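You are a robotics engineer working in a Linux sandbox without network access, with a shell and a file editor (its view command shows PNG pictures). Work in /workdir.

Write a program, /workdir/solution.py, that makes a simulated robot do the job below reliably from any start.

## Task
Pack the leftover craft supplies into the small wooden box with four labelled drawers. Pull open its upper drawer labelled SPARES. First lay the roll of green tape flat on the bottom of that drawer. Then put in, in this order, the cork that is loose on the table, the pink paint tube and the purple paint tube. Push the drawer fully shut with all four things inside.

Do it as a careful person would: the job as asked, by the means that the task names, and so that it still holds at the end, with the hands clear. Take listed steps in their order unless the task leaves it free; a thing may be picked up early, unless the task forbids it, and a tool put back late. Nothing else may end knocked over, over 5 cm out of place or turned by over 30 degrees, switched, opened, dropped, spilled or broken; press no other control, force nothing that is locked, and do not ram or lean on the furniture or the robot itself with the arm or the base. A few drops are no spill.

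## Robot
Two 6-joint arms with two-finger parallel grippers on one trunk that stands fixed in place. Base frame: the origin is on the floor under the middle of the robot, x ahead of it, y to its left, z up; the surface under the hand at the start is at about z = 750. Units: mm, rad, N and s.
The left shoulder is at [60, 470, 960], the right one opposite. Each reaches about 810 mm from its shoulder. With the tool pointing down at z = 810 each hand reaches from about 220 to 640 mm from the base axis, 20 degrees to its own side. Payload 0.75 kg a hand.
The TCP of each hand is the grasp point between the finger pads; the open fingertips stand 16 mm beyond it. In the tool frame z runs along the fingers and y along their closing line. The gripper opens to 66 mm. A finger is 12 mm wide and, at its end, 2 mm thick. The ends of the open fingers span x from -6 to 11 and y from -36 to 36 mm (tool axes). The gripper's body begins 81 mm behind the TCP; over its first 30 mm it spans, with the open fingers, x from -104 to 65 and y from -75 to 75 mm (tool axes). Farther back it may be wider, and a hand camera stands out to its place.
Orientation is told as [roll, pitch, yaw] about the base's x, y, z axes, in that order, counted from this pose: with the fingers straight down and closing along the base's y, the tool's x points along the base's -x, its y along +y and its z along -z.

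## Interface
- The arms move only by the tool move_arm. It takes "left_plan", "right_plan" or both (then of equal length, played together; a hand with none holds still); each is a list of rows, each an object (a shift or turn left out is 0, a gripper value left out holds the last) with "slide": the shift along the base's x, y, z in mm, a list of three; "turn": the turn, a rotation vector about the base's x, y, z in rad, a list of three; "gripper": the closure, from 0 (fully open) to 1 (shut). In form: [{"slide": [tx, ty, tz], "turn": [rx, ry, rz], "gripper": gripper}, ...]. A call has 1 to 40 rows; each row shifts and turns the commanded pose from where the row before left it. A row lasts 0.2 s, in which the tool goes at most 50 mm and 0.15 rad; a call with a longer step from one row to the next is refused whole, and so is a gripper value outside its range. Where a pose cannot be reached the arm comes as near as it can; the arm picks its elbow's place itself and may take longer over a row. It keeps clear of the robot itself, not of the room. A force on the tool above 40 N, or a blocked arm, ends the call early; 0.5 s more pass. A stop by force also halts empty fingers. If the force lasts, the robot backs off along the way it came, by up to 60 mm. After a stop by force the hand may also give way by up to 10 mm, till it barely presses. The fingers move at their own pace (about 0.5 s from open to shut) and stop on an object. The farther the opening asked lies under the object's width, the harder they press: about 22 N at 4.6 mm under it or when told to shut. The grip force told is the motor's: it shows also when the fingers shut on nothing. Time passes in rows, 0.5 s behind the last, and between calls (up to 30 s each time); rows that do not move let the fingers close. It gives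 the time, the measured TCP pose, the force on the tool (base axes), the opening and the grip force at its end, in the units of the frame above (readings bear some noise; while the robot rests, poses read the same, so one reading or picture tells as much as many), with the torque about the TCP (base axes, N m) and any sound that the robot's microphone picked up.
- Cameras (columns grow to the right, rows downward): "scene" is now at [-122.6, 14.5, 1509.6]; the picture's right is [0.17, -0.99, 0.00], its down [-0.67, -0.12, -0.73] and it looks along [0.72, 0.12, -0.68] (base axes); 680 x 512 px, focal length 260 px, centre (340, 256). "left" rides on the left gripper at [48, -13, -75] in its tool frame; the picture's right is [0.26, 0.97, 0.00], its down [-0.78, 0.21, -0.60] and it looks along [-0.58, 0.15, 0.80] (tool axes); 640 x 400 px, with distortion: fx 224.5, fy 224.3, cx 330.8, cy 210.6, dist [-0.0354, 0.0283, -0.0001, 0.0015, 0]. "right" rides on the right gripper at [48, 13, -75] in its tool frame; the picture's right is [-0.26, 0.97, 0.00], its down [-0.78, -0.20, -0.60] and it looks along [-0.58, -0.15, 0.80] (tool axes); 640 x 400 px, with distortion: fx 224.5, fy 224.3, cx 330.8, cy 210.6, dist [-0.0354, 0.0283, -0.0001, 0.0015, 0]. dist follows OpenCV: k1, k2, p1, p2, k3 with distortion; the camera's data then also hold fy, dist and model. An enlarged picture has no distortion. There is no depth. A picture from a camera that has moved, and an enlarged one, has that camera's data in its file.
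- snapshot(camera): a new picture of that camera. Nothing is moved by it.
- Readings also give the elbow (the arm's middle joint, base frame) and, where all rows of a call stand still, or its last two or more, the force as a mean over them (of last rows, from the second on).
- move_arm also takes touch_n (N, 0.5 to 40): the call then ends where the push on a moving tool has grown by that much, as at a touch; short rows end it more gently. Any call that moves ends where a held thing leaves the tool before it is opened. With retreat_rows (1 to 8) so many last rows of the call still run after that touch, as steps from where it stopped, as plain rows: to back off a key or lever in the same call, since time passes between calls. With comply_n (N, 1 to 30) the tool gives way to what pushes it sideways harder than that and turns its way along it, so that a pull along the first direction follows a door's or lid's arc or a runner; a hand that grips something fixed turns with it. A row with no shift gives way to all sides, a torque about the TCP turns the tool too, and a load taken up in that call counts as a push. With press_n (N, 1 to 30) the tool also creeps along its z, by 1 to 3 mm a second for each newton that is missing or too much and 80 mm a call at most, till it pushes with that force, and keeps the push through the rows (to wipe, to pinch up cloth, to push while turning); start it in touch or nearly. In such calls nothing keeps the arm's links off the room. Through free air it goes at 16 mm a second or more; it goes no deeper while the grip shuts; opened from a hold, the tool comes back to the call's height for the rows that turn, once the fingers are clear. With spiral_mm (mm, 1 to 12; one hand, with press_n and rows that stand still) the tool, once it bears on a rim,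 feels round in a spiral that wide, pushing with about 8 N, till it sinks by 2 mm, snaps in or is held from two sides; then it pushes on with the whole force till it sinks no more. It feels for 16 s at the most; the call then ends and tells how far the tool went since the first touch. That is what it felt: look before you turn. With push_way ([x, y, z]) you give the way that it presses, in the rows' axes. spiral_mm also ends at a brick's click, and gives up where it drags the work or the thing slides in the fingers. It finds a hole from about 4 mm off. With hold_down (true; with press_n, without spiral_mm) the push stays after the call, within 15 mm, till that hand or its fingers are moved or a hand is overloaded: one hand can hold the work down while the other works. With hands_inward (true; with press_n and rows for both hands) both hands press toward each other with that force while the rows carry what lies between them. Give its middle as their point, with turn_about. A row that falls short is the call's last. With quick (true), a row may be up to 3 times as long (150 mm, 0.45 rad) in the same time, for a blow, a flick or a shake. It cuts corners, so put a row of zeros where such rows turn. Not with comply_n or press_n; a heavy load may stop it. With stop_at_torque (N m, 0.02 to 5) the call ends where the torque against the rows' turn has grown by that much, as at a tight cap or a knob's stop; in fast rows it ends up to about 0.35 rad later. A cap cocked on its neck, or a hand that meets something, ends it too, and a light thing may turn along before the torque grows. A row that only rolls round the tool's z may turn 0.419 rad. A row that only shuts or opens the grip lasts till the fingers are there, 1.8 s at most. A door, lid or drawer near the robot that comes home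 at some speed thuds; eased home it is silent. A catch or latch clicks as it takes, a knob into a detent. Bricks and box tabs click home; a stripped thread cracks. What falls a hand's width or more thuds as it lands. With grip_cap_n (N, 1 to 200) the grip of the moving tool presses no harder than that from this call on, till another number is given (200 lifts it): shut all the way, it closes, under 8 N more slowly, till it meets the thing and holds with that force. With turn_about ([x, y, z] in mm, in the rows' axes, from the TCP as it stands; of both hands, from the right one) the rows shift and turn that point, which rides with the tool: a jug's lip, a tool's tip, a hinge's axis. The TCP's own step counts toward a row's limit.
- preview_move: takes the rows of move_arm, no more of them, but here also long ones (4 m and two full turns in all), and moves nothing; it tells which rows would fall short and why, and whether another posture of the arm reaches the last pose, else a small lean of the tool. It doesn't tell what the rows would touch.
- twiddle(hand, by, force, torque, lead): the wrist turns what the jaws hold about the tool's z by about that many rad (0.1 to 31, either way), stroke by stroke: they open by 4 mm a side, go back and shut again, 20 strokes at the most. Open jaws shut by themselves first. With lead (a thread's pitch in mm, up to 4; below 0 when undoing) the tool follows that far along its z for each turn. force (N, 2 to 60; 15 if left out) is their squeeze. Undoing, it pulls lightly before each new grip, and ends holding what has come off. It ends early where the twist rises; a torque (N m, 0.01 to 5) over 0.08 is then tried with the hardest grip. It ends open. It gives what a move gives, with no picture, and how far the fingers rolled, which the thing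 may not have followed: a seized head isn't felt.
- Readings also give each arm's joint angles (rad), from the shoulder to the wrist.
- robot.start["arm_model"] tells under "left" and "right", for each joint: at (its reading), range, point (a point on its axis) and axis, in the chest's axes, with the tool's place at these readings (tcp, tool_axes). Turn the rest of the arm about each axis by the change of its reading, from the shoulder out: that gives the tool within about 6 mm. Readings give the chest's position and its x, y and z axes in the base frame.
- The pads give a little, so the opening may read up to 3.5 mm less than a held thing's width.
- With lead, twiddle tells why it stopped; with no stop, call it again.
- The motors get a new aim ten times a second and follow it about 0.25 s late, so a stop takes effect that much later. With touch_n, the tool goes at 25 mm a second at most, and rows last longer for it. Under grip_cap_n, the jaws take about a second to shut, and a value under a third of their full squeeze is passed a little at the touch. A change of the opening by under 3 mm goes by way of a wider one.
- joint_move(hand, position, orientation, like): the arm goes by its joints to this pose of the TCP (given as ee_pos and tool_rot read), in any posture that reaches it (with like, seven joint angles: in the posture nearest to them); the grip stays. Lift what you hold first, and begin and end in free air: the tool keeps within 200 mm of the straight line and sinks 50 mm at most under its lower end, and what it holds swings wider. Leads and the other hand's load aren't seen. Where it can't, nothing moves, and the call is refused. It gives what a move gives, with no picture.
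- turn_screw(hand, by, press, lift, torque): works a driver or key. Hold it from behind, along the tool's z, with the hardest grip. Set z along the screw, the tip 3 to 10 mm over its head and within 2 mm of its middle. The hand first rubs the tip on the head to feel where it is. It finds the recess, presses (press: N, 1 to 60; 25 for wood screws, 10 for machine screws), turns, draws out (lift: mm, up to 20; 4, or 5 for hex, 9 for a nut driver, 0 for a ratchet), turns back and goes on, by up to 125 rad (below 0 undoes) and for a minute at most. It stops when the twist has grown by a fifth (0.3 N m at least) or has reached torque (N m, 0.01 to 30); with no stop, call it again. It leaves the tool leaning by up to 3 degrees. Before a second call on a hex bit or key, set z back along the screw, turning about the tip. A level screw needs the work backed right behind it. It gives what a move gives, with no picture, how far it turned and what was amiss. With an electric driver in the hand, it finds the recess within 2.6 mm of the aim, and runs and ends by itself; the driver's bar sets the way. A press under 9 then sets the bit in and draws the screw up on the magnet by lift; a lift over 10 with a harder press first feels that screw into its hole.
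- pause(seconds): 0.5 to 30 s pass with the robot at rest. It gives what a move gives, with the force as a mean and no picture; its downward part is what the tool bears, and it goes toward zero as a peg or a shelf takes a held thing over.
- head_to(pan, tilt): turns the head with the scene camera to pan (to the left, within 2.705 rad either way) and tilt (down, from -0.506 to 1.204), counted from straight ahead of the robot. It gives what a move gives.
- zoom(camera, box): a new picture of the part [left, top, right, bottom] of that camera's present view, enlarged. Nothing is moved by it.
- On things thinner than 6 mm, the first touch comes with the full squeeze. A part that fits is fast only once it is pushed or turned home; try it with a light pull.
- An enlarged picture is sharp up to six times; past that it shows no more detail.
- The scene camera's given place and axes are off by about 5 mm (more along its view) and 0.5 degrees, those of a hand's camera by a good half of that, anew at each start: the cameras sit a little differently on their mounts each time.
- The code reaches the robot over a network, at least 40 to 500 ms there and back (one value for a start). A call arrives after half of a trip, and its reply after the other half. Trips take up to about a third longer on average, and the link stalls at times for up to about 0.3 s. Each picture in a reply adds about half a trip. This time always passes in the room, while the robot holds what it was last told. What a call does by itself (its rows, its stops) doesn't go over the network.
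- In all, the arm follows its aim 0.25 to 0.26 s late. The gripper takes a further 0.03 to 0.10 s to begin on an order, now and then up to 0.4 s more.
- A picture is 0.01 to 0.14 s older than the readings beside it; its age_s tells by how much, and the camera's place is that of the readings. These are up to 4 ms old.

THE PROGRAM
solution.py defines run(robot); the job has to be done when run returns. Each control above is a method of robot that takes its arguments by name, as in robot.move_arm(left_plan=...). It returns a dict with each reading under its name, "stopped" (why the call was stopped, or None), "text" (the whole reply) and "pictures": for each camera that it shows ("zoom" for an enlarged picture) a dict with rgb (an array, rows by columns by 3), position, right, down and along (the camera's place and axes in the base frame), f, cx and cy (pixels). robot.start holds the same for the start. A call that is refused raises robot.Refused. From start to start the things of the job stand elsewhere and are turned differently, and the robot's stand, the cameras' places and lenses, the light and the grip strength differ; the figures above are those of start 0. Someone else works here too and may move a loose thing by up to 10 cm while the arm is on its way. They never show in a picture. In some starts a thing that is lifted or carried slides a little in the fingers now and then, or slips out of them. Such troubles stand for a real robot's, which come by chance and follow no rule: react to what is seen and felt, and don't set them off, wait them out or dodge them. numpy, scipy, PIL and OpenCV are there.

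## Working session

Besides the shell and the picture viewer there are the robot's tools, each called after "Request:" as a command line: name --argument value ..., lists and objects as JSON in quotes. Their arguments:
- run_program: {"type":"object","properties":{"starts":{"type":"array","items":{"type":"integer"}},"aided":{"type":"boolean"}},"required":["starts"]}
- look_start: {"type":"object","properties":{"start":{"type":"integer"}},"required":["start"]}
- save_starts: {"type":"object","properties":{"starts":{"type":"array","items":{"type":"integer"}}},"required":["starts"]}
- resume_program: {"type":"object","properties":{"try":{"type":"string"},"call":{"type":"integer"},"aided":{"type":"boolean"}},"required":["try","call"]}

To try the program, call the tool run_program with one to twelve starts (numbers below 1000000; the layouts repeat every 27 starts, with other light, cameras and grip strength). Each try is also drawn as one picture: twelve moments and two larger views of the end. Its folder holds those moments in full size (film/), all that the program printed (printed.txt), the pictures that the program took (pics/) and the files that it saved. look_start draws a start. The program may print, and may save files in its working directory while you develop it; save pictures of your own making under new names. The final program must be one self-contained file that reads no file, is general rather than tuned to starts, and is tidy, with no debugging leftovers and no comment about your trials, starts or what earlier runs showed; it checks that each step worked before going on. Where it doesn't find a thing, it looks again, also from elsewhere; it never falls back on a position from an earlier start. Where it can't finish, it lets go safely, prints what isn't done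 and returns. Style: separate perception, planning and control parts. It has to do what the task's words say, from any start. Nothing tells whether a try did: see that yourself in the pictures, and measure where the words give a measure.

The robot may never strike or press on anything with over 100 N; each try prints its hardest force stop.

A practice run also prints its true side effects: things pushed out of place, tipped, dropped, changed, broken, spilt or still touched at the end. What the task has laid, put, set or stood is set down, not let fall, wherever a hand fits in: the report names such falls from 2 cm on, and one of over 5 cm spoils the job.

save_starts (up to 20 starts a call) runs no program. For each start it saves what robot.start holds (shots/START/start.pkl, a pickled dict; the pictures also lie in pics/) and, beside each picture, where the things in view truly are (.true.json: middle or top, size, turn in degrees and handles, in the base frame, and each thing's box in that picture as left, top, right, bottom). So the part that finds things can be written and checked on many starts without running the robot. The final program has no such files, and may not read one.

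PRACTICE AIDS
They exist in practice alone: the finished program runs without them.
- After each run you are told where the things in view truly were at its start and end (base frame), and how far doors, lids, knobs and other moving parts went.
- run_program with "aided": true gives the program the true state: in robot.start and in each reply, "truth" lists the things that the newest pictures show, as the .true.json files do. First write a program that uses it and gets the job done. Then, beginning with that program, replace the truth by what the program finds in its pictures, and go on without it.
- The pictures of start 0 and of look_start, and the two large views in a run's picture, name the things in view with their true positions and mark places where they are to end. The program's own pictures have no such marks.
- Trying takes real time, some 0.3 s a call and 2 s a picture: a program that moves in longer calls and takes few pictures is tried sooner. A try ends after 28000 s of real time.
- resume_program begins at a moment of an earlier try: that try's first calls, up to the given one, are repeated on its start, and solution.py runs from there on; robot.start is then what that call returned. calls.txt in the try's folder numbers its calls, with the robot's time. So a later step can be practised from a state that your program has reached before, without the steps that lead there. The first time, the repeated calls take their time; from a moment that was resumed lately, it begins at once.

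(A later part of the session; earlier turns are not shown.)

```bash
cd /workdir; ls runs | tail -20; cat runs/028_start225/trace.txt | head -150; cat runs/028_start225/printed.txt
```

```text
023_start221
023_start222
024_start202
025_start213
025_start217
025_start218
025_start221
027_start202
028_start223
028_start224
028_start225
028_start226
028_start227
028_start228
028_start229
028_start230
028_start231
028_start232
028_start233
028_start234
0   fit_camera __init__<__init__ ('0.98', array([-0.6, -0. , -0.6]))
0   fit_camera __init__<__init__ ('1.00', array([-1.1, -0.3, -0.5]))
1 find_chest l 11 [ 310.  520. 1080.] err [ 4.3 -2.6  2.5] 0.3 F [-10.2, -1.0, -5.9] w 66.0 el 1.84 
2 find_chest r 11 [ 310. -520. 1080.] err [ 0.5  0.7 -0.4] 0.4 F [-10.0, 1.5, -5.1] w 66.0 el 1.86 
6   fit_camera anchor_to<find_chest ('0.89', array([-5.7,  0.1,  5.2]))
7 chest moved [-0.2 -0.1  0.  -0.  -0.  -0.1] total [-0.2 -0.1  0.  -0.  -0.  -0.1]
8 travel<visit l 13 [-215.    84.5  150. ] err [1.2 2.4 2.3] 0.5 F [-9.1, 12.3, 0.5] w 66.0 el 1.49 
9 sight left 0.92 res [ 0.2 -0.6  0.3 -0.1 -0.   0. ]
10 travel<visit l 5 [-155.    34.5  100. ] err [1.4 1.4 2.2] 0.3 F [1.8, -3.1, 5.9] w 66.0 el 1.47 
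11 sight left 0.94 res [-0.1  0.2 -0.3 -0.1  0.  -0. ]
12 travel<visit l 6 [-85.  -25.5 185. ] err [-0.3  0.9  0.7] 0.2 F [-13.8, 20.0, -2.6] w 66.0 el 1.03 
13 sight left 0.84 res [-0.8  0.4 -0.3  0.   0.1  0.1]
14 travel<visit l 11 [-105.   -25.5  125. ] err [-0.6 -0.3 -3.9] 0.7 F [0.0, 3.3, 3.6] w 66.0 el 1.10 
15 sight left 1.00 res [ 0.1 -1.1  0.3 -0.3  0.  -0.1]
16 travel<visit l 4 [-65.  -25.5 120. ] err [ 0.1  3.  -0.9] 0.4 F [-10.3, 19.9, 4.2] w 66.0 el 1.01 
17 sight left 0.93 res [-0.   0.4  0.3  0.1  0.  -0. ]
18 travel<visit l 14 [-60.  -25.5 130. ] err [ 1.6  2.7 -2.4] 0.7 F [2.4, -1.6, 6.2] w 66.0 el 0.99 
19 sight left 0.85 res [-0.4  0.5 -0.1 -0.   0.   0. ]
20 travel<park l 18 [-231.2  527.   330.5] err [ 3.8  1.1 -1.9] 0.8 F [12.4, 1.3, 3.7] w 66.0 el 1.86 
21 chest moved [ 0. -0.  0. -0. -0.  0.] total [-0.1 -0.1  0.  -0.  -0.  -0.1]
22 travel<visit r 12 [-215.  -135.5  150. ] err [2.2 0.9 2.6] 0.6 F [-9.2, -11.4, 0.0] w 66.0 el 1.71 
23 sight right 0.89 res [ 1.5  0.7 -0.7  0.2 -0.2  0.1]
24 travel<visit r 5 [-155.   -85.5  100. ] err [-1.4  0.1  0.6] 0.3 F [2.7, 1.6, 6.1] w 66.0 el 1.69 
25 sight right 0.94 res [ 2.4 -1.1 -0.5 -0.4 -0.5  0.3]
26 travel<visit r 6 [-85.  -25.5 185. ] err [-1.  -1.   0.2] 0.2 F [-13.4, -14.5, -1.7] w 66.0 el 1.29 
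27 sight right 0.86 res [ 0.5  0.2 -0.   0.  -0.1 -0. ]
28 travel<visit r 13 [-105.   -25.5  125. ] err [-1.3  0.1 -1.6] 0.4 F [2.5, 1.3, 5.5] w 66.0 el 1.41 
29 sight right 0.99 res [-0.2 -1.4  0.3 -0.4  0.   0.1]
30 travel<visit r 4 [-65.  -25.5 120. ] err [-0.  -1.  -0.4] 0.2 F [-10.5, -15.2, 4.7] w 66.0 el 1.32 
31 sight right 0.90 res [ 0.3 -0.2  0.1 -0.  -0.   0. ]
32 travel<visit r 13 [-60.  -25.5 130. ] err [ 1.5  0.8 -0.7] 0.4 F [-0.2, 1.3, -8.1] w 66.0 el 1.24 
33 sight right 0.84 res [ 0.8  0.6 -0.5  0.  -0.  -0. ]
34 travel<park r 15 [-236.6 -519.8  331.1] err [ 3.6  3.6 -0.7] 0.5 F [12.2, -1.1, 4.6] w 66.0 el 1.85 
35   fit_camera track_chest<inspect_chest ('0.87', array([-0. ,  0.1,  0. ]))
35 chest moved [-0.   0.1  0.  -0.  -0.  -0. ] total [-0.2 -0.   0.  -0.  -0.  -0.2]
36 drawer out -0.4
37 travel<slide_drawer r 16 [-57.8 -51.  150.3] err [ 1.6 -1.   0.2] 0.4 F [0.7, 2.5, 5.0] w 66.0 el 1.40 
38 slide_drawer opening 38 -> 37.9 tcp [-56.4 -51.8 148.9]
39   fit_camera chest_in_place<slide_drawer ('0.87', array([-0.6, -0.5,  0.6]))
40 slide_drawer r 3 [-32.4 -51.  132.6] err [ 0.7 -2.6  0.2] 0.2 F [-11.2, -14.0, 4.2] w 37.9 el 1.34 
41 slide_drawer r 1 [-32.4 -51.  132.6] err [ 1.7 -0.   0.5] 0.4 F [-9.5, -17.0, 3.0] w 37.9 el 1.33 
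42 slide_drawer r 1 [-32.4 -51.  132.6] err [ 1.3  0.1 -0. ] 0.2 F [5.8, 8.8, -3.6] w 37.9 el 1.33 
43 slide_drawer r 3 [-21.  -51.  124.5] err [-0.1 -0.6 -0.4] 0.1 F [-12.3, -14.9, 3.6] w 37.9 el 1.30 
44 slide_drawer opening 0 -> 16.9 tcp [-20.8 -51.2 124.3]
45 slide_drawer r 15 [-107.7  -51.2  124.3] err [-0.  -0.5 -0.6] 0.1 F [10.2, 18.4, -9.8] w 16.9 el 1.55 
46 slide_drawer r 14 [-115.7  -51.2  124.3] err [-0.6 -1.7 -0.7] 0.1 F [9.4, 18.3, -8.4] w 16.9 el 1.58 
47 slide_drawer opening 38 -> 37.7 tcp [-116.9  -53.9  124.6]
48 slide_drawer r 4 [-153.   -52.7  149.6] err [ 1.2 -4.   0.3] 0.4 F [7.5, 16.6, -6.8] w 37.7 el 1.66 
49 travel<park r 18 [-236.3 -520.   331.1] err [1.3 0.1 1.7] 0.6 F [12.1, -2.1, 4.7] w 37.7 el 1.84 
50   fit_camera track_chest<inspect_chest ('0.86', array([ 0.6, -0.1, -0. ]))
50 chest moved [-0.4 -1.1 -0.   0.  -0.   0.6] total [-0.5 -1.2  0.  -0.  -0.   0.4]
51 drawer out 95.1
53   search tape (array([-267.7,  184.7,    9.5]), 0, '0.74 1.00')
53   search tape None
53   search purple tube None
53   search purple tube (array([ -81. , -290. ,    5.9]), 0, '0.72 1.00')
53   search pink tube None
53   search pink tube (array([ -51. , -198.8,    5. ]), 0, '0.71 1.00')
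53   search cork (array([-71.4, 222. ,  16. ]), 0, '0.69 0.99')
53   search cork (array([ 105.9, -453.4,    9.5]), 1, '0.24 1.00')
53 loose {'tape': array([-267.7,  184.7,    9.5]), 'purple tube': array([ -81. , -290. ,    5.9]), 'pink tube': array([ -51. , -198.8,    5. ]), 'cork': array([-71.4, 222. ,  16. ])}
53 PLAN tape ('right', '17.1', '', 'lean 37', 'steep 0.99')
54 travel<take r 24 [-255.1  138.4   63.2] err [ 1.1 -2.2  0. ] 0.2 F [2.4, 3.5, 5.8] w 37.7 el 1.24 
55 take<pack opening 66.0 -> 65.9 tcp [-254.7  136.2   62.4]
56   fit look_at<take tape moved [3.8 0.8 0. ] [0. 0. 0.] 0.80 0.99
57 take<pack opening 42.0 -> 41.7 tcp [-255.6  136.1   61.9]
58 take<pack r 3 [-247.7  152.6   44.9] err [-0.7  0.2  0.5] 0.1 F [-9.6, -21.1, 3.5] w 41.7 el 1.12 
59   fit look_at<take tape moved [-0.3  0.4  0. ] [0. 0. 0.] 0.84 0.81
60 take<pack r 3 [-245.1  163.5   30.5] err [-0.1 -1.5  0.1] 0.2 F [-8.6, -24.1, 4.9] w 41.7 el 1.04 
61 take<pack r 4 [-242.9  171.7   19.4] err [0.6 1.  2.9] 0.2 F [-8.4, -24.3, 5.9] w 41.7 el 0.95 
62 take<pack r 1 [-242.9  171.7   19.4] err [1.1 1.4 2.1] 0.6 F [3.0, 7.9, 7.0] w 41.8 el 0.95 
64 take<pack opening 0 -> 16.6 tcp [-242.5  173.7   22. ]
65 take<pack r 4 [-246.1  160.    50.3] err [ 1.2 -0.9 -2.6] 0.4 F [8.5, 20.9, -9.0] w 15.7 el 1.06 
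65 PLACE tape cost 7.0 fall 12.8 at [-52.  -48.1 116.3] ypr [-104.6  -19.2   12.7] way [-0. -0.  1.]
66 travel<carry_to r 21 [-33.6 -57.3 219.8] err [-0.9 -0.9  2.3] 0.3 F [-20.3, -18.0, -7.4] w 15.7 el 0.86 
67   fit look_in_hand<carry_to tape moved [-0.2  1.2  1.2] [2.8 4.5 0.8] 0.93 0.59
67   fit look_in_hand<carry_to tape moved [-0.2  1.2  1.4] [2.7 4.5 0.7] 0.93 0.60
68   fit_camera track_chest<stow ('0.86', array([ 0.1, -0.1,  0. ]))
68 chest moved [ 0.1 -0.1  0.  -0.  -0.   0.1] total [-0.4 -1.2  0.  -0.  -0.   0.5]
69 stow<pack r 1 [-33.6 -57.3 219.8] err [ 0.7 -0.9 -0. ] 0.1 F [-19.9, -18.0, -6.8] w 15.7 el 0.85 
70 stow<pack r 3 [-33.3 -56.6 204.8] err [ 1.7 -0.7 -1.9] 0.2 F [3.2, 1.3, 5.9] w 15.7 el 0.90 
71 stow<pack r 2 [-33.  -56.  190.8] err [ 1.  -0.  -0.2] 0.4 F [3.0, 2.4, 5.4] w 15.7 el 0.92 
72 stow<pack r 2 [-32.7 -55.3 176.8] err [ 1.5  0.  -0.7] 0.4 F [4.3, 2.6, 5.8] w 15.7 el 0.94 
73 stow<pack r 2 [-32.4 -54.7 162.8] err [-0.1 -0.7 -0.1] 0.2 F [3.6, 1.9, 5.5] w 15.7 el 0.99 
74 stow<pack r 3 [-32.1 -54.  148.8] err [-2.3  1.4 -2.9] 0.4 F [4.8, 4.5, 3.5] w 15.7 el 1.01 
75 stow<pack r 3 [-31.8 -53.4 134.8] err [-0.2 -0.1  1.4] 0.2 F [3.0, 2.6, 5.6] w 15.7 el 1.02 
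76 let_go<stow opening 20.5 -> 20.9 tcp [-32.1 -53.5 135.3]
77 stow<pack r 5 [-32.2 -54.3 154.8] err [ 0.8 -0.6  0.8] 0.2 F [0.0, 0.0, -8.2] w 20.9 el 1.00 
78 stow<pack r 7 [-33.6 -57.3 219.8] err [1.1 0.3 0.2] 0.4 F [0.4, 1.2, -9.1] w 20.9 el 0.85 
79 look_in_drawer<stow opening 66.0 -> 65.4 tcp [-32.3 -57.4 220.4]
80 travel<look_in_drawer r 6 [-45.9 -51.  206.3] err [ 0.2 -1.2 -0. ] 0.4 F [16.3, 14.6, -0.5] w 65.4 el 1.39 
82 travel<park r 20 [-242.1 -516.   331.1] err [1.3 1.  0.7] 0.2 F [12.5, -2.0, 5.1] w 65.3 el 1.85 
83 INDRAWER tape ('0.16 0.51', array([-77.9, -31.8, 170.9]), 'top 184', 'tilt 6')
84   fit_camera track_chest<inspect_chest ('0.86', array([ 0., -0.,  0.]))
84 chest moved [ 0. -0.  0. -0.  0.  0.] total [-0.4 -1.3  0.  -0.  -0.   0.5]
85 drawer out 95.3
87   search tape None
87   search tape None
87   search purple tube None
87   search purple tube (array([ -81.7, -289.8,    5.9]), 0, '0.72 1.00')
87   search pink tube None
87   search pink tube (array([ -51.2, -198.5,    5. ]), 0, '0.71 1.00')
87   search cork (array([-71.1, 222.2,  16. ]), 0, '0.70 0.99')
87   search cork (array([ 105.5, -453.9,    9.5]), 1, '0.23 1.00')
87 loose {'purple tube': array([ -81.7, -289.8,    5.9]), 'pink tube': array([ -51.2, -198.5,    5. ]), 'cork': array([-71.1, 222.2,  16. ])}
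88 look_in_drawer<find opening 66.0 -> 66.0 tcp [-227.9  531.2  331.2]
89 travel<look_in_drawer l 20 [-50.4 -45.6 206.3] err [-1.3 -0.3  3.8] 0.3 F [-15.2, 18.8, -2.1] w 66.0 el 0.93 
91 travel<park l 20 [-225.   524.   331.1] err [-0.1 -2.4 -3. ] 0.5 F [12.6, 0.2, 4.5] w 66.0 el 1.87 
92 INDRAWER tape None
93 look_in_drawer<find opening 66.0 -> 65.3 tcp [-244.3 -515.5  331.9]
94 TEXT heard: thud
94 travel<look_in_drawer r 20 [-46.  -51.  206.3] err [-0.3 -2.7  0.4] 0.1 F [-11.1, -12.2, 0.4] w 65.3 el 1.40 
96 travel<park r 20 [-242.2 -515.9  331.1] err [ 1.6 -0.3  1.1] 0.3 F [12.7, -0.7, 4.8] w 65.3 el 1.84 
97 INDRAWER tape None
98 search_with_hands<find opening 66.0 -> 66.0 tcp [-228.   522.4  328.1]
99 travel<visit l 14 [-230.    34.5  130. ] err [4.3 1.7 2.6] 0.3 F [-7.3, 15.6, 1.3] w 66.0 el 1.37 
100   search tape None
100 loose {'purple tube': array([ -81.7, -289.8,    5.9]), 'pink tube': array([ -51.2, -198.5,    5. ]), 'cork': array([-71.1, 222.2,  16. ])}
101 travel<visit l 6 [-200.   254.5  170. ] err [ 0.9  0.4 -0. ] 0.2 F [10.9, -9.6, -0.1] w 66.0 el 1.95 
102   search tape None
102 loose {'purple tube': array([ -81.7, -289.8,    5.9]), 'pink tube': array([ -51.2, -198.5,    5. ]), 'cork': array([-71.1, 222.2,  16. ])}
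103 travel<visit l 20 [-260.   224.5  200. ] err [-0.9  2.4 -1.2] 0.4 F [10.3, -11.0, -0.4] w 66.0 el 1.99 
104   search tape None
104 loose {'purple tube': array([ -81.7, -289.8,    5.9]), 'pink tube': array([ -51.2, -198.5,    5. ]), 'cork': array([-71.1, 222.2,  16. ])}
105 travel<visit l 17 [-90.  204.5 220. ] err [2.  1.6 0.6] 0.4 F [-13.4, 8.9, -3.6] w 66.0 el 1.45 
106   search tape None
106 loose {'purple tube': array([ -81.7, -289.8,    5.9]), 'pink tube': array([ -51.2, -198.5,    5. ]), 'cork': array([-71.1, 222.2,  16. ])}
107 travel<park l 10 [-225.   524.   331.1] err [ 2.3 -0.2  0.7] 0.4 F [12.0, 1.4, 4.8] w 66.0 el 1.85 
108 search_with_hands<find opening 66.0 -> 65.3 tcp [-244.4 -517.5  332.6]
109 travel<visit r 13 [-230.   -85.5  130. ] err [ 2.9 -2.2  1.9] 0.5 F [-8.0, -12.8, 2.0] w 65.3 el 1.64 
110   search tape None
110 loose {'purple tube': array([ -81.7, -289.8,    5.9]), 'pink tube': array([ -51.2, -198.5,    5. ]), 'cork': array([-71.1, 222.2,  16. ])}
111 travel<visit r 6 [-200.  -305.5  170. ] err [-1.4  3.   0.7] 0.3 F [12.0, 7.7, -2.9] w 65.3 el 2.03 
112   search tape (array([-117.2, -552.8,    9.5]), 0, '0.04 0.30')
112 loose {'purple tube': array([ -81.7, -289.8,    5.9]), 'pink tube': array([ -51.2, -198.5,    5. ]), 'cork': array([-71.1, 222.2,  16. ])}
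113 travel<visit r 20 [-260.  -275.5  200. ] err [ 0.  -0.5 -0.3] 0.1 F [12.3, 8.8, -0.8] w 65.3 el 2.10 
114   search tape None
114 loose {'purple tube': array([ -81.7, -289.8,    5.9]), 'pink tube': array([ -51.2, -198.5,    5. ]), 'cork': array([-71.1, 222.2,  16. ])}
115 travel<visit r 17 [ -90.  -255.5  220. ] err [ 0.7 -1.3  0.1] 0.3 F [-14.6, -6.9, -4.1] w 65.3 el 1.56 
116   search tape None
116 loose {'purple tube': array([ -81.7, -289.8,    5.9]), 'pink tube': array([ -51.2, -198.5,    5. ]), 'cork': array([-71.1, 222.2,  16. ])}
117 travel<park r 9 [-242.2 -515.9  331.1] err [ 1.9  1.6 -3.3] 0.5 F [12.0, -0.9, 6.5] w 65.3 el 1.86 
118 travel<slide_drawer r 18 [-153.5  -51.   150.3] err [2.7 0.7 3. ] 0.5 F [-0.9, 3.0, 5.0] w 65.3 el 1.65 
119 slide_drawer<pack opening 38 -> 38.3 tcp [-150.7  -50.3  152.1]
120   fit_camera chest_in_place<slide_drawer ('1.00', array([ 0. , -0.5, -0.8]))
121 slide_drawer<pack r 3 [-128.1  -51.   132.6] err [ 1.1 -1.6  0.5] 0.4 F [-6.9, -13.2, 4.1] w 38.3 el 1.62 
122 slide_drawer<pack r 1 [-128.1  -51.   132.6] err [ 0.7 -0.1  0.4] 0.4 F [-2.7, -6.8, 3.3] w 38.3 el 1.62 
123 slide_drawer<pack r 3 [-116.7  -51.   124.5] err [-0.6 -0.5  2.1] 0.2 F [-8.0, -13.3, 4.6] w 38.3 el 1.60 
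124 slide_drawer<pack opening 0 -> 17.0 tcp [-116.1  -50.1  126.9]
125 slide_drawer<pack r 4 [-98.  -50.1 126.9] err [-0.6  0.2 -0. ] 0.3 F [-8.5, -13.8, 6.2] w 17.0 el 1.54 
Stopped, as the tape was not found within reach. Not done: the tape is not in the drawer; the cork is not in the drawer; the pink tube is not in the drawer; the purple tube is not in the drawer; the drawer is not shut
real 511 s, cpu 45 s
```

```bash
cd /workdir; wc -l src/*.py; cat src/k_task.py
```

```text
  176 src/a_geometry.py
  176 src/b_models.py
  294 src/c_vision.py
   56 src/d_calibration.py
  225 src/e_supplies.py
  324 src/g_planning.py
  164 src/h_control.py
  468 src/k_task.py
 1883 total


# =================================================================================================
# Control: knowing where things are
# =================================================================================================

class Setback(Exception):
    """A step went wrong in a way that calls for a fresh look."""


class Failure(Exception):
    """The job cannot go on."""


def check(stopped):
    if stopped:
        raise Setback(stopped)


class Workbench:
    """Keeps track of the chest and the supplies, and moves the hands about between them.

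    Loose things are told in the world frame, packed ones as they lie with the drawer shut.
    """

    LABEL, FRONT = "SPARES", np.array([-30.0, 0, 90])
    SURE = {"tape": 0.55, "cork": 0.48, "pink tube": 0.48, "purple tube": 0.48}
    # Poses of the left hand (x, y, z; heading, lean and roll in degrees), mirrored for the right.
    CHEST_VIEWS = ((-215, 110, 150, 0, 0, -20), (-155, 60, 100, -30, 20, -10),
                   (-85, 0, 185, -45, 30, -40), (-105, 0, 125, 0, 50, 0),
                   (-65, 0, 120, 0, 55, 0), (-60, 0, 130, -45, 30, -25))
    TABLE_VIEWS = ((-230, 60, 130, 0, 10, -10), (-200, 280, 170, 0, 0, 0),
                   (-260, 250, 200, 0, 0, 180), (-90, 230, 220, 0, 10, -30))

    def __init__(self, robot):
        self.link = Link(robot)
        self.eyes = Eyes(self.link)
        self.calibration = self.eyes.calibration
        self.arms = {hand: Arm(hand, self.link, self.calibration) for hand in HANDS}
        self.drawer, self.shut_reading, self.doubts = None, 0.0, 0
        self.loose, self.packed, self.covered = {}, {}, np.zeros((0, 3))

    def planner(self, hand, without=None, drawer=None):
        loose = [thing for name, thing in self.loose.items() if name != without]
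        room = Room(self.calibration.base(), drawer or self.drawer, loose,
                    list(self.packed.values()), self.covered)
        return Planner(hand, self.calibration, room)

    def travel(self, arm, target, held=None):
        load = np.vstack([finger_points(arm.opening)] + ([held.points] if held else []))
        arm.haven = None
        check(arm.follow(self.planner(arm.hand).route(arm.tool, target, load, 25 if held else 38)))
        arm.haven = target

    def visit(self, arm, x, y, z, heading, lean, roll):
        side = np.sign(arm.kinematics.shoulder[1])
        target = pose((x, y * side + self.drawer.cell[0] / 2, z),
                      tool_rotation(*deg([heading * side, lean, roll * side])))
        self.travel(arm, self.planner(arm.hand).within_reach(target))

    def parking_pose(self, arm):
        side = np.sign(arm.kinematics.shoulder[1])
        return self.calibration.base() @ pose((310, 520 * side, TABLE_LEVEL + 330), TOOL_DOWN)

    def park(self):
        """Takes the hands out of the scene camera's way, and out of each other's."""
        for arm in self.arms.values():
            target = self.parking_pose(arm)
            if norm(arm.tool[:3, 3] - target[:3, 3]) > 60:
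                self.travel(arm, target)

    # ---- the chest ----

    def find_chest(self):
        for arm in self.arms.values():
            check(arm.go(self.parking_pose(arm), 40))
        for pan, side in ((0.05, 50), (0.45, 400), (-0.35, -300)):
            self.eyes.face(pan, 0.8)
            view = self.eyes.zoom(np.array([500, side, TABLE_LEVEL + 40]), 420)
            chest = search_chest(view, TABLE_LEVEL, np.arange(400, 700, 40), side, 250)
            if chest is not None and self.anchor_to(chest):
                return True
        raise Setback("the chest was not found")

    def anchor_to(self, chest):
        """Sets the world frame on a roughly known chest and reads which drawer is the one."""
        view = self.eyes.zoom(apply(chest, self.FRONT), 200)
        view = view.placed(inv(chest) @ view.frame)
        view = view.placed(shifted(view.frame, -match_front(view, np.eye(4), 30, 30)[0]))
        fit = fit_camera(view, chest_outline(), pose(Z * CHEST_HEIGHT / 2),
                         np.array([10, 10, 10, deg(0.5), deg(0.5), deg(4)]), (8, 5, 3, 2))
        if fit is None or fit.share < 0.6:
            return False
        view = view.placed(fit.frame)
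        cell = max(CELLS[CELLS[:, 1] > CHEST_HEIGHT / 2],
                   key=lambda cell: label_likeness(view, Drawer(cell, 0.0), self.LABEL))
        self.drawer = Drawer(cell, 0.0)
        self.shut_reading = drawer_travel(view, cell, self.LABEL) or 0.0
        self.calibration.chest_guess, self.eyes.scene = chest, self.eyes.scene.placed(fit.frame)
        return True

    def track_chest(self):
        """Lets the world frame follow the chest. Returns how far that has shifted."""
        view = self.eyes.zoom(self.FRONT, 200)
        motion = chest_motion(view, self.drawer.cell, np.eye(4))
        if motion is None:
            view = self.eyes.zoom(self.FRONT, 330)
            guess = search_chest(view, 0, np.arange(-120, 121, 40), 0, 130)
            motion = None if guess is None else chest_motion(view, self.drawer.cell, guess)
        if motion is None:
            raise Setback("the chest is not in view")
        self.calibration.follow_chest(motion)
        self.eyes.scene = self.eyes.scene.placed(inv(motion) @ view.frame)
        return norm(motion[:3, 3])

    def inspect_chest(self):
        """Measures how far the drawer is out, too, with the hands out of the way."""
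        self.park()
        shift = self.track_chest()
        travel = drawer_travel(self.eyes.zoom(self.FRONT, 200), self.drawer.cell, self.LABEL)
        if travel is None:
            raise Setback("the drawer's label is not in view")
        self.drawer = self.drawer._replace(out=travel - self.shut_reading)
        return shift

    def calibrate(self, arm):
        """Looks at the shut chest from several poses, to learn how the arm's readings err."""
        self.park()
        self.track_chest()
        good = 0
        for viewpoint in self.CHEST_VIEWS:
            self.visit(arm, *viewpoint)
            view, joints = self.eyes.from_hand(arm)
            if good < 2:
                view = view.placed(shifted(view.frame, -match_front(view, np.eye(4), 40, 30)[0]))
            spread = np.repeat((12, deg(3)) if good < 2 else (5, deg(1.5)), 3)
            fit = fit_camera(view, chest_outline(), view.frame, spread, (10, 6, 3, 2)[good > 1:])
            if fit and fit.share > 0.65:
                self.calibration.add(arm.hand, joints, fit)
                good += 1
        if good < 4:
            raise Setback(f"the {arm.hand} hand does not see the chest well")
        return True

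    def chest_in_place(self, arm):
        """Whether a hand in front of the chest sees it where it is thought to be."""
        view, _ = self.eyes.from_hand(arm)
        view.hide_boxes([self.drawer.box()])
        fit = fit_camera(view, chest_outline(self.drawer.cell), pose(Z * CHEST_HEIGHT / 2),
                         np.repeat((5, deg(1)), 3), (8, 4, 2))
        middle = Z * CHEST_HEIGHT / 2
        return (fit is not None and fit.share > 0.5
                and norm(apply(view.frame @ inv(fit.frame), middle) - middle) < 6)

    # ---- the supplies ----

    def hide_chest(self, view):
        view.hide_boxes([CHEST_BOX, self.drawer.box()] + self.drawer.knobs())

    def search_table(self, views):
        """Adds the supplies that the views show on the table to the loose ones."""
        base = inv(self.calibration.base())

        def on_table(point):
            return apply(base, point)[0] > 150 and point[0] < 130 and abs(point[1]) < 600

        for view in views:
            self.hide_chest(view)
        for name in sorted(set(SUPPLIES) - set(self.packed), reverse=True):
            if name not in self.loose:
                best = best_of(search_level(view, name, 0, on_table) for view in views)
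                if not best or best.quality < self.SURE[name]:
                    continue
                self.loose[name] = best.thing
            for view in views:
                view.hide([self.loose[name].points])

    def survey(self):
        """Looks the table over with the scene camera."""
        base = self.calibration.base()
        views = [self.eyes.zoom(apply(base, (410, side, TABLE_LEVEL)), 310) for side in (260, -210)]
        self.loose = {}
        self.search_table(views)
        self.covered = np.vstack([clutter(view) for view in views])

    def search_with_hands(self, name):
        for arm in self.arms.values():
            check(arm.set_opening(FULL_OPENING))
            for viewpoint in self.TABLE_VIEWS:
                if name not in self.loose:
                    self.visit(arm, *viewpoint)
                    self.search_table([self.eyes.from_hand(arm)[0]])
            self.park()

    def look_at(self, arm, thing):
        """Where a loose thing is, seen from nearby; after repeated doubts a poor match will do."""
        view, _ = self.eyes.from_hand(arm)
        if not self.drawer.bears(thing.middle):
            self.hide_chest(view)
        found = fit_thing([view], thing, pose(thing.middle),
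                          (10, 10, 0, 0, 0, 0 if thing.body.round else 0.2))
        wanted = (0.85 if thing.body.round else 0.65) * self.SURE[thing.body.name]
        if found.quality < wanted * (0.75 if self.doubts > 1 else 1) or found.in_view < 0.4:
            self.doubts += 1
            raise Setback(f"the {thing.body.name} is no longer where it was")
        return found.thing

    def look_in_hand(self, arm, held):
        view, joints = self.eyes.from_hand(arm)
        tool = self.calibration.tool(arm.hand, joints)
        return seen_in_hand(view.placed(inv(tool) @ view.frame), held)

    def look_in_drawer(self, arm, name, expected=None):
        """Notes a thing as packed if it lies well in the drawer, as loose if it lies amiss."""
        planner, above = self.planner(arm.hand), self.drawer.mouth.mean(axis=0) + Z * 45
        heading = planner.heading_to(above)
        rot = tool_rotation(heading, deg(40), heading - np.sign(heading) * deg(150))
        check(arm.set_opening(FULL_OPENING))
        self.travel(arm, planner.within_reach(pose(above, rot)))
        views = [self.eyes.from_hand(arm)[0]]
        self.park()
        views.append(self.eyes.zoom(above - Z * 70, 130))
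        for view in views:
            view.hide_around(self.drawer.mouth)
        found = search_drawer(views, name, self.drawer)
        if found is None or found.quality < (0.52 if name == "cork" else 0.3):
            return
        thing, sure = found.thing, found.quality > self.SURE[name]
        if name == "tape":
            amiss, lying = abs(thing.frame[2, 2]) < 0.93, thing.laid_on(self.drawer.floor)
        else:
            amiss = name != "cork" and sticks_out(views[0], thing, self.drawer)
            plausible = sure and thing.points[:, 2].max() < self.drawer.rim
            lying = thing if plausible else expected or thing.laid_on(self.drawer.floor + 19)
        if amiss:
            self.loose[name] = thing if thing.body.round else thing.unrolled()
        else:
            self.packed[name] = lying.moved(inv(self.drawer.frame))


# =================================================================================================
# Control: the job
# =================================================================================================

class Packer(Workbench):
    """Does the job in rounds, each of which begins with a look at how things stand."""

    ROUNDS = 36
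    OPEN, AJAR, SHUT = DRAWER_TRAVEL - 4, 15.0, 0.8

    def __init__(self, robot):
        super().__init__(robot)
        self.holding, self.released, self.under_drawer, self.jams = None, {}, None, 0

    @property
    def is_open(self):
        return self.drawer.out > self.OPEN

    def slide_drawer(self, out):
        """Takes the drawer by its knob and moves it till it is out so far."""
        grips = {hand: self.planner(hand).knob_grip() for hand in HANDS}
        hand = min(grips, key=lambda hand: grips[hand][1])
        arm, grip = self.arms[hand], grips[hand][0]
        self.travel(arm, grip @ pose(-Z * 45))
        check(arm.set_opening(38))
        if not self.chest_in_place(arm):
            raise Setback("the chest is no longer where it was")
        check(arm.settle(grip @ pose(-Z * 14)))
        check(arm.go(grip, 5))
        check(arm.set_opening(0))
        if not arm.grips(2 * KNOB_RADIUS):
            raise Setback("the fingers missed the knob")
        grip, start = arm.tool, self.drawer.out
        for stage in drawer_stages(start, out):
            last = stage == out
            stopped = arm.go(shifted(grip, X * (start - stage)), 0.6 if last else 6, free=not last)
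            self.drawer = self.drawer._replace(out=start + grip[0, 3] - arm.tool[0, 3])
            arm.haven = arm.tool @ pose(-Z * 45)
            check(stopped)
            if out < start and not last and not self.chest_in_place(arm):
                break
        check(arm.set_opening(38))
        check(arm.go(arm.haven, 12))

    def take(self, arm, plan):
        """Picks a loose thing up."""
        thing, reach, body = plan.thing, plan.reach, plan.thing.body
        self.travel(arm, thing.frame @ reach @ pose(-Z * Planner.APPROACH))
        check(arm.set_opening(FULL_OPENING))
        thing = self.look_at(arm, thing)
        check(arm.set_opening(body.loose if self.drawer.bears(thing.middle) else body.gape))
        check(arm.settle(thing.frame @ reach @ pose(-Z * 32)))
        target = self.look_at(arm, thing).frame @ reach
        check(arm.go(target @ pose(-Z * 14), 8))
        check(arm.lower(target))
        check(arm.relax())
        check(arm.set_opening(0))
        if not arm.grips(body.width):
            raise Setback(f"the fingers missed the {body.name}")
        missed_by = apply(inv(arm.tool), target[:3, 3]) * (1, 0, 1)
        self.holding, self.doubts = (arm, Thing(body, shifted(plan.grasp, missed_by))), 0
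        del self.loose[body.name]
        check(arm.go(shifted(target @ pose(-Z * 20), Z * 15), 8, free=False))

    def carry_to(self, target):
        """Carries the held thing to a tool pose. Returns whether it has slid in the fingers."""
        arm, before = self.holding
        self.travel(arm, target, before)
        if not arm.grips(before.body.width):
            raise Setback(f"the {before.body.name} has left the fingers")
        held = self.look_in_hand(arm, before)
        self.holding = arm, held
        return held is not before

    def let_go(self, opening):
        arm, held = self.holding
        self.holding = None
        check(arm.set_opening(opening))
        return held.moved(arm.tool)

    def set_down(self):
        """Sets the held thing on a free place of the table."""
        arm, held = self.holding
        spot = self.planner(arm.hand, drawer=self.drawer._replace(out=DRAWER_TRAVEL)).spot(held)
        self.carry_to(shifted(over_table(spot, held), Z * 45))
        held = self.holding[1]
        target = over_table(spot, held)
        check(arm.go(shifted(target, Z * 20), 10))
        arm.lower(target)
        check(arm.relax())
        self.loose[held.body.name], self.under_drawer = self.let_go(held.body.gape), None
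        check(arm.go(target @ pose(-Z * Planner.APPROACH), 12))

    def stow(self, hint):
        """Sets the held thing down in the drawer and looks how it has come to lie."""
        for _ in range(4):
            arm, held = self.holding
            place = self.planner(arm.hand).place(held, hint)
            if place.cost > Planner.HOPELESS + 10:
                raise Setback(f"the {held.body.name} does not fit in as it is held")
            slid = self.carry_to(shifted(place.tool, place.way * Planner.ENTRY))
            if not slid and self.track_chest() < 2:
                break
        else:
            raise Setback(f"the {held.body.name} does not stay put in the fingers")
        check(arm.settle(shifted(place.tool, place.way * Planner.ENTRY)))
        for rise in (70, 56, 42, 28, 14):
            check(arm.descend(shifted(place.tool, place.way * rise)))
        check(arm.lower(place.tool))
        name, thing = held.body.name, self.let_go(held.body.loose)
        self.released[name] = thing.laid_on(thing.middle[2] - place.fall - held.body.height)
        check(arm.go(shifted(place.tool, place.way * 20), 4, free=False))
        check(arm.go(arm.haven, 10))
        self.look_in_drawer(arm, name, self.released[name])

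    def find(self, name):
        """Looks for a thing on the table, in the drawer, and on the table again from the hands."""
        self.survey()
        if name not in self.loose and self.is_open:
            for arm in self.arms.values():
                if name not in self.loose and name not in self.packed:
                    self.look_in_drawer(arm, name, self.released.get(name))
        if name not in self.loose and name not in self.packed:
            self.search_with_hands(name)

    def pack(self, name):
        """Takes the next step toward having a thing in the drawer."""
        self.find(name)
        if name in self.packed:
            return
        thing, plan = self.loose.get(name), None
        if thing:
            self.released.pop(name, None)
            planners = [self.planner(hand, name) for hand in HANDS]
            plan = self.is_open and plan_move(planners, thing) or plan_aside(planners, thing)
        inside = thing or self.released.get(name)
        if plan:
            self.take(self.arms[plan.hand], plan)
            if plan.aside is None:
                self.stow(plan.hint)
            else:
                self.set_down()
        elif inside and name != "tape" and self.drawer.bears(inside.middle):
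            self.packed[name] = inside.moved(inv(self.drawer.frame))
        elif self.is_open:
            self.under_drawer = name
            self.slide_drawer(self.AJAR)
        else:
            raise Failure(f"the {name} was not found within reach")

    def shut_drawer(self):
        self.slide_drawer(-2)
        if self.inspect_chest() > 4 and self.drawer.out > self.SHUT:
            self.jams += 1
            self.packed = {name: thing for name, thing in self.packed.items() if thing.body.round}
            raise (Setback if self.jams < 2 else Failure)("something blocks the drawer")

    def advance(self):
        """Does what is due. Returns True when the job is done."""
        if self.holding:
            self.set_down()
        self.inspect_chest()
        due = [name for name in SUPPLIES if name not in self.packed]
        if due and not self.is_open and self.under_drawer != due[0]:
            self.slide_drawer(DRAWER_TRAVEL - 0.5)
        elif due:
            self.pack(due[0])
        elif self.drawer.out > self.SHUT:
            self.shut_drawer()
        return not due and self.drawer.out <= self.SHUT

    def retreat(self):
        """Brings the hands back into free air; only a thing that is well held comes along."""
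        if self.holding and not self.holding[0].grips(self.holding[1].body.width):
            self.holding = None
        for arm in self.arms.values():
            if arm.haven is not None and norm(arm.tool[:3, 3] - arm.haven[:3, 3]) > 15:
                arm.relax()
                if not self.holding:
                    arm.set_opening(arm.opening + 8)
                arm.go(arm.haven, 8, free=False)

    def persist(self, step, rounds):
        """Repeats a step until it reports that its aim is met."""
        for _ in range(rounds):
            try:
                if step():
                    return
            except (Setback, self.link.robot.Refused) as setback:
                print("Looking again:", setback)
                with contextlib.suppress(self.link.robot.Refused):
                    self.retreat()
        raise Failure("there were too many setbacks")

    def work(self):
        self.persist(self.find_chest, 2)
        for arm in self.arms.values():
            self.persist(lambda: self.calibrate(arm), 3)
        self.persist(self.advance, self.ROUNDS)

    def give_up(self):
        """Puts down what is held and takes the hands away."""
        def clear():
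            if self.holding:
                self.set_down()
            self.park()
            return True

        if self.drawer:
            with contextlib.suppress(Failure):
                self.persist(clear, 3)

    def undone(self):
        steps = [f"the {name} is not in the drawer" for name in SUPPLIES if name not in self.packed]
        if self.drawer and self.drawer.out > self.SHUT:
            steps.append("the drawer is not shut")
        return steps


def run(robot):
    packer = Packer(robot)
    try:
        packer.work()
    except Failure as problem:
        packer.give_up()
        print(f"Stopped, as {problem}. Not done:", "; ".join(packer.undone()))
    else:
        print("Done: all four things are in the drawer, and it is shut.")
```

```bash
cd /workdir; cat lib/show.py; cat runs/028_start225/calls.txt | sed -n 60,100p; ls runs/028_start225 runs/028_start225/pics | head -80
```

```text
exec(open('/workdir/lib/dev.py').read())
# usage: show.py run:call[,call...] ... ; crops around the fitted thing or the drawer
ims=[]
for a in sys.argv[1:]:
    d,ns=a.split(':'); L=pickle.load(open(f'/workdir/runs/{d}/log.pkl','rb'))
    for n in ns.split(','):
        for e in L:
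            if e['n']!=int(n): continue
            v=view_of(e); ths=[]; P=Drawer(*e['drawer']).mouth.mean(axis=0)-Z*30
            for f in e['fits']:
                if f[1] is None: continue
                t=thing_of(f[1])
                if 'in_hand' in e['tag']: t=t.moved(v.frame@inv(f[4]))
                ths.append(t); P=t.middle
            ims.append(label(crop(v,ths,P,80,320),f"{d[-3:]} {n} {e['tag'][:14]} "+' '.join('%.2f'%f[2] for f in e['fits'] if f[2])))
wr('/workdir/view/show.png',tile(ims,4))
60 105.7 s move_arm
61 107.1 s move_arm
62 108.0 s move_arm
63 108.7 s move_arm
64 114.3 s move_arm
65 115.7 s move_arm
66 121.7 s move_arm
67 121.8 s snapshot
68 122.7 s zoom
69 123.7 s move_arm
70 124.8 s move_arm
71 125.8 s move_arm
72 126.8 s move_arm
73 127.7 s move_arm
74 129.0 s move_arm
75 130.2 s move_arm
76 131.1 s move_arm
77 132.7 s move_arm
78 134.7 s move_arm
79 136.1 s move_arm
80 137.9 s move_arm
81 138.0 s snapshot
82 142.7 s move_arm
83 142.7 s zoom
84 143.5 s zoom
85 143.8 s zoom
86 144.0 s zoom
87 144.1 s zoom
88 150.7 s move_arm
89 155.3 s move_arm
90 155.4 s snapshot
91 160.3 s move_arm
92 160.3 s zoom
93 161.2 s move_arm
94 165.9 s move_arm
95 165.9 s snapshot
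96 170.6 s move_arm
97 170.7 s zoom
98 171.5 s move_arm
99 175.8 s move_arm
100 175.8 s snapshot
runs/028_start225:
calls.txt
film
film.png
joints.pkl
log.pkl
pics
printed.txt
solution.py
trace.txt

runs/028_start225/pics:
000_left.json
000_left.png
000_right.json
000_right.png
000_scene.json
000_scene.png
005_scene.json
005_scene.png
006_zoom.json
006_zoom.png
007_zoom.json
007_zoom.png
008_zoom.json
008_zoom.png
011_left.json
011_left.png
013_left.json
013_left.png
015_left.json
015_left.png
018_left.json
018_left.png
020_left.json
020_left.png
023_left.json
023_left.png
026_zoom.json
026_zoom.png
028_right.json
028_right.png
031_right.json
031_right.png
033_right.json
033_right.png
036_right.json
036_right.png
038_right.json
038_right.png
041_right.json
041_right.png
043_zoom.json
043_zoom.png
044_zoom.json
044_zoom.png
048_right.json
048_right.png
062_zoom.json
062_zoom.png
063_zoom.json
063_zoom.png
064_zoom.json
064_zoom.png
065_zoom.json
065_zoom.png
069_right.json
069_right.png
072_right.json
072_right.png
083_right.json
083_right.png
084_zoom.json
084_zoom.png
099_right.json
099_right.png
101_zoom.json
101_zoom.png
102_zoom.json
102_zoom.png
```

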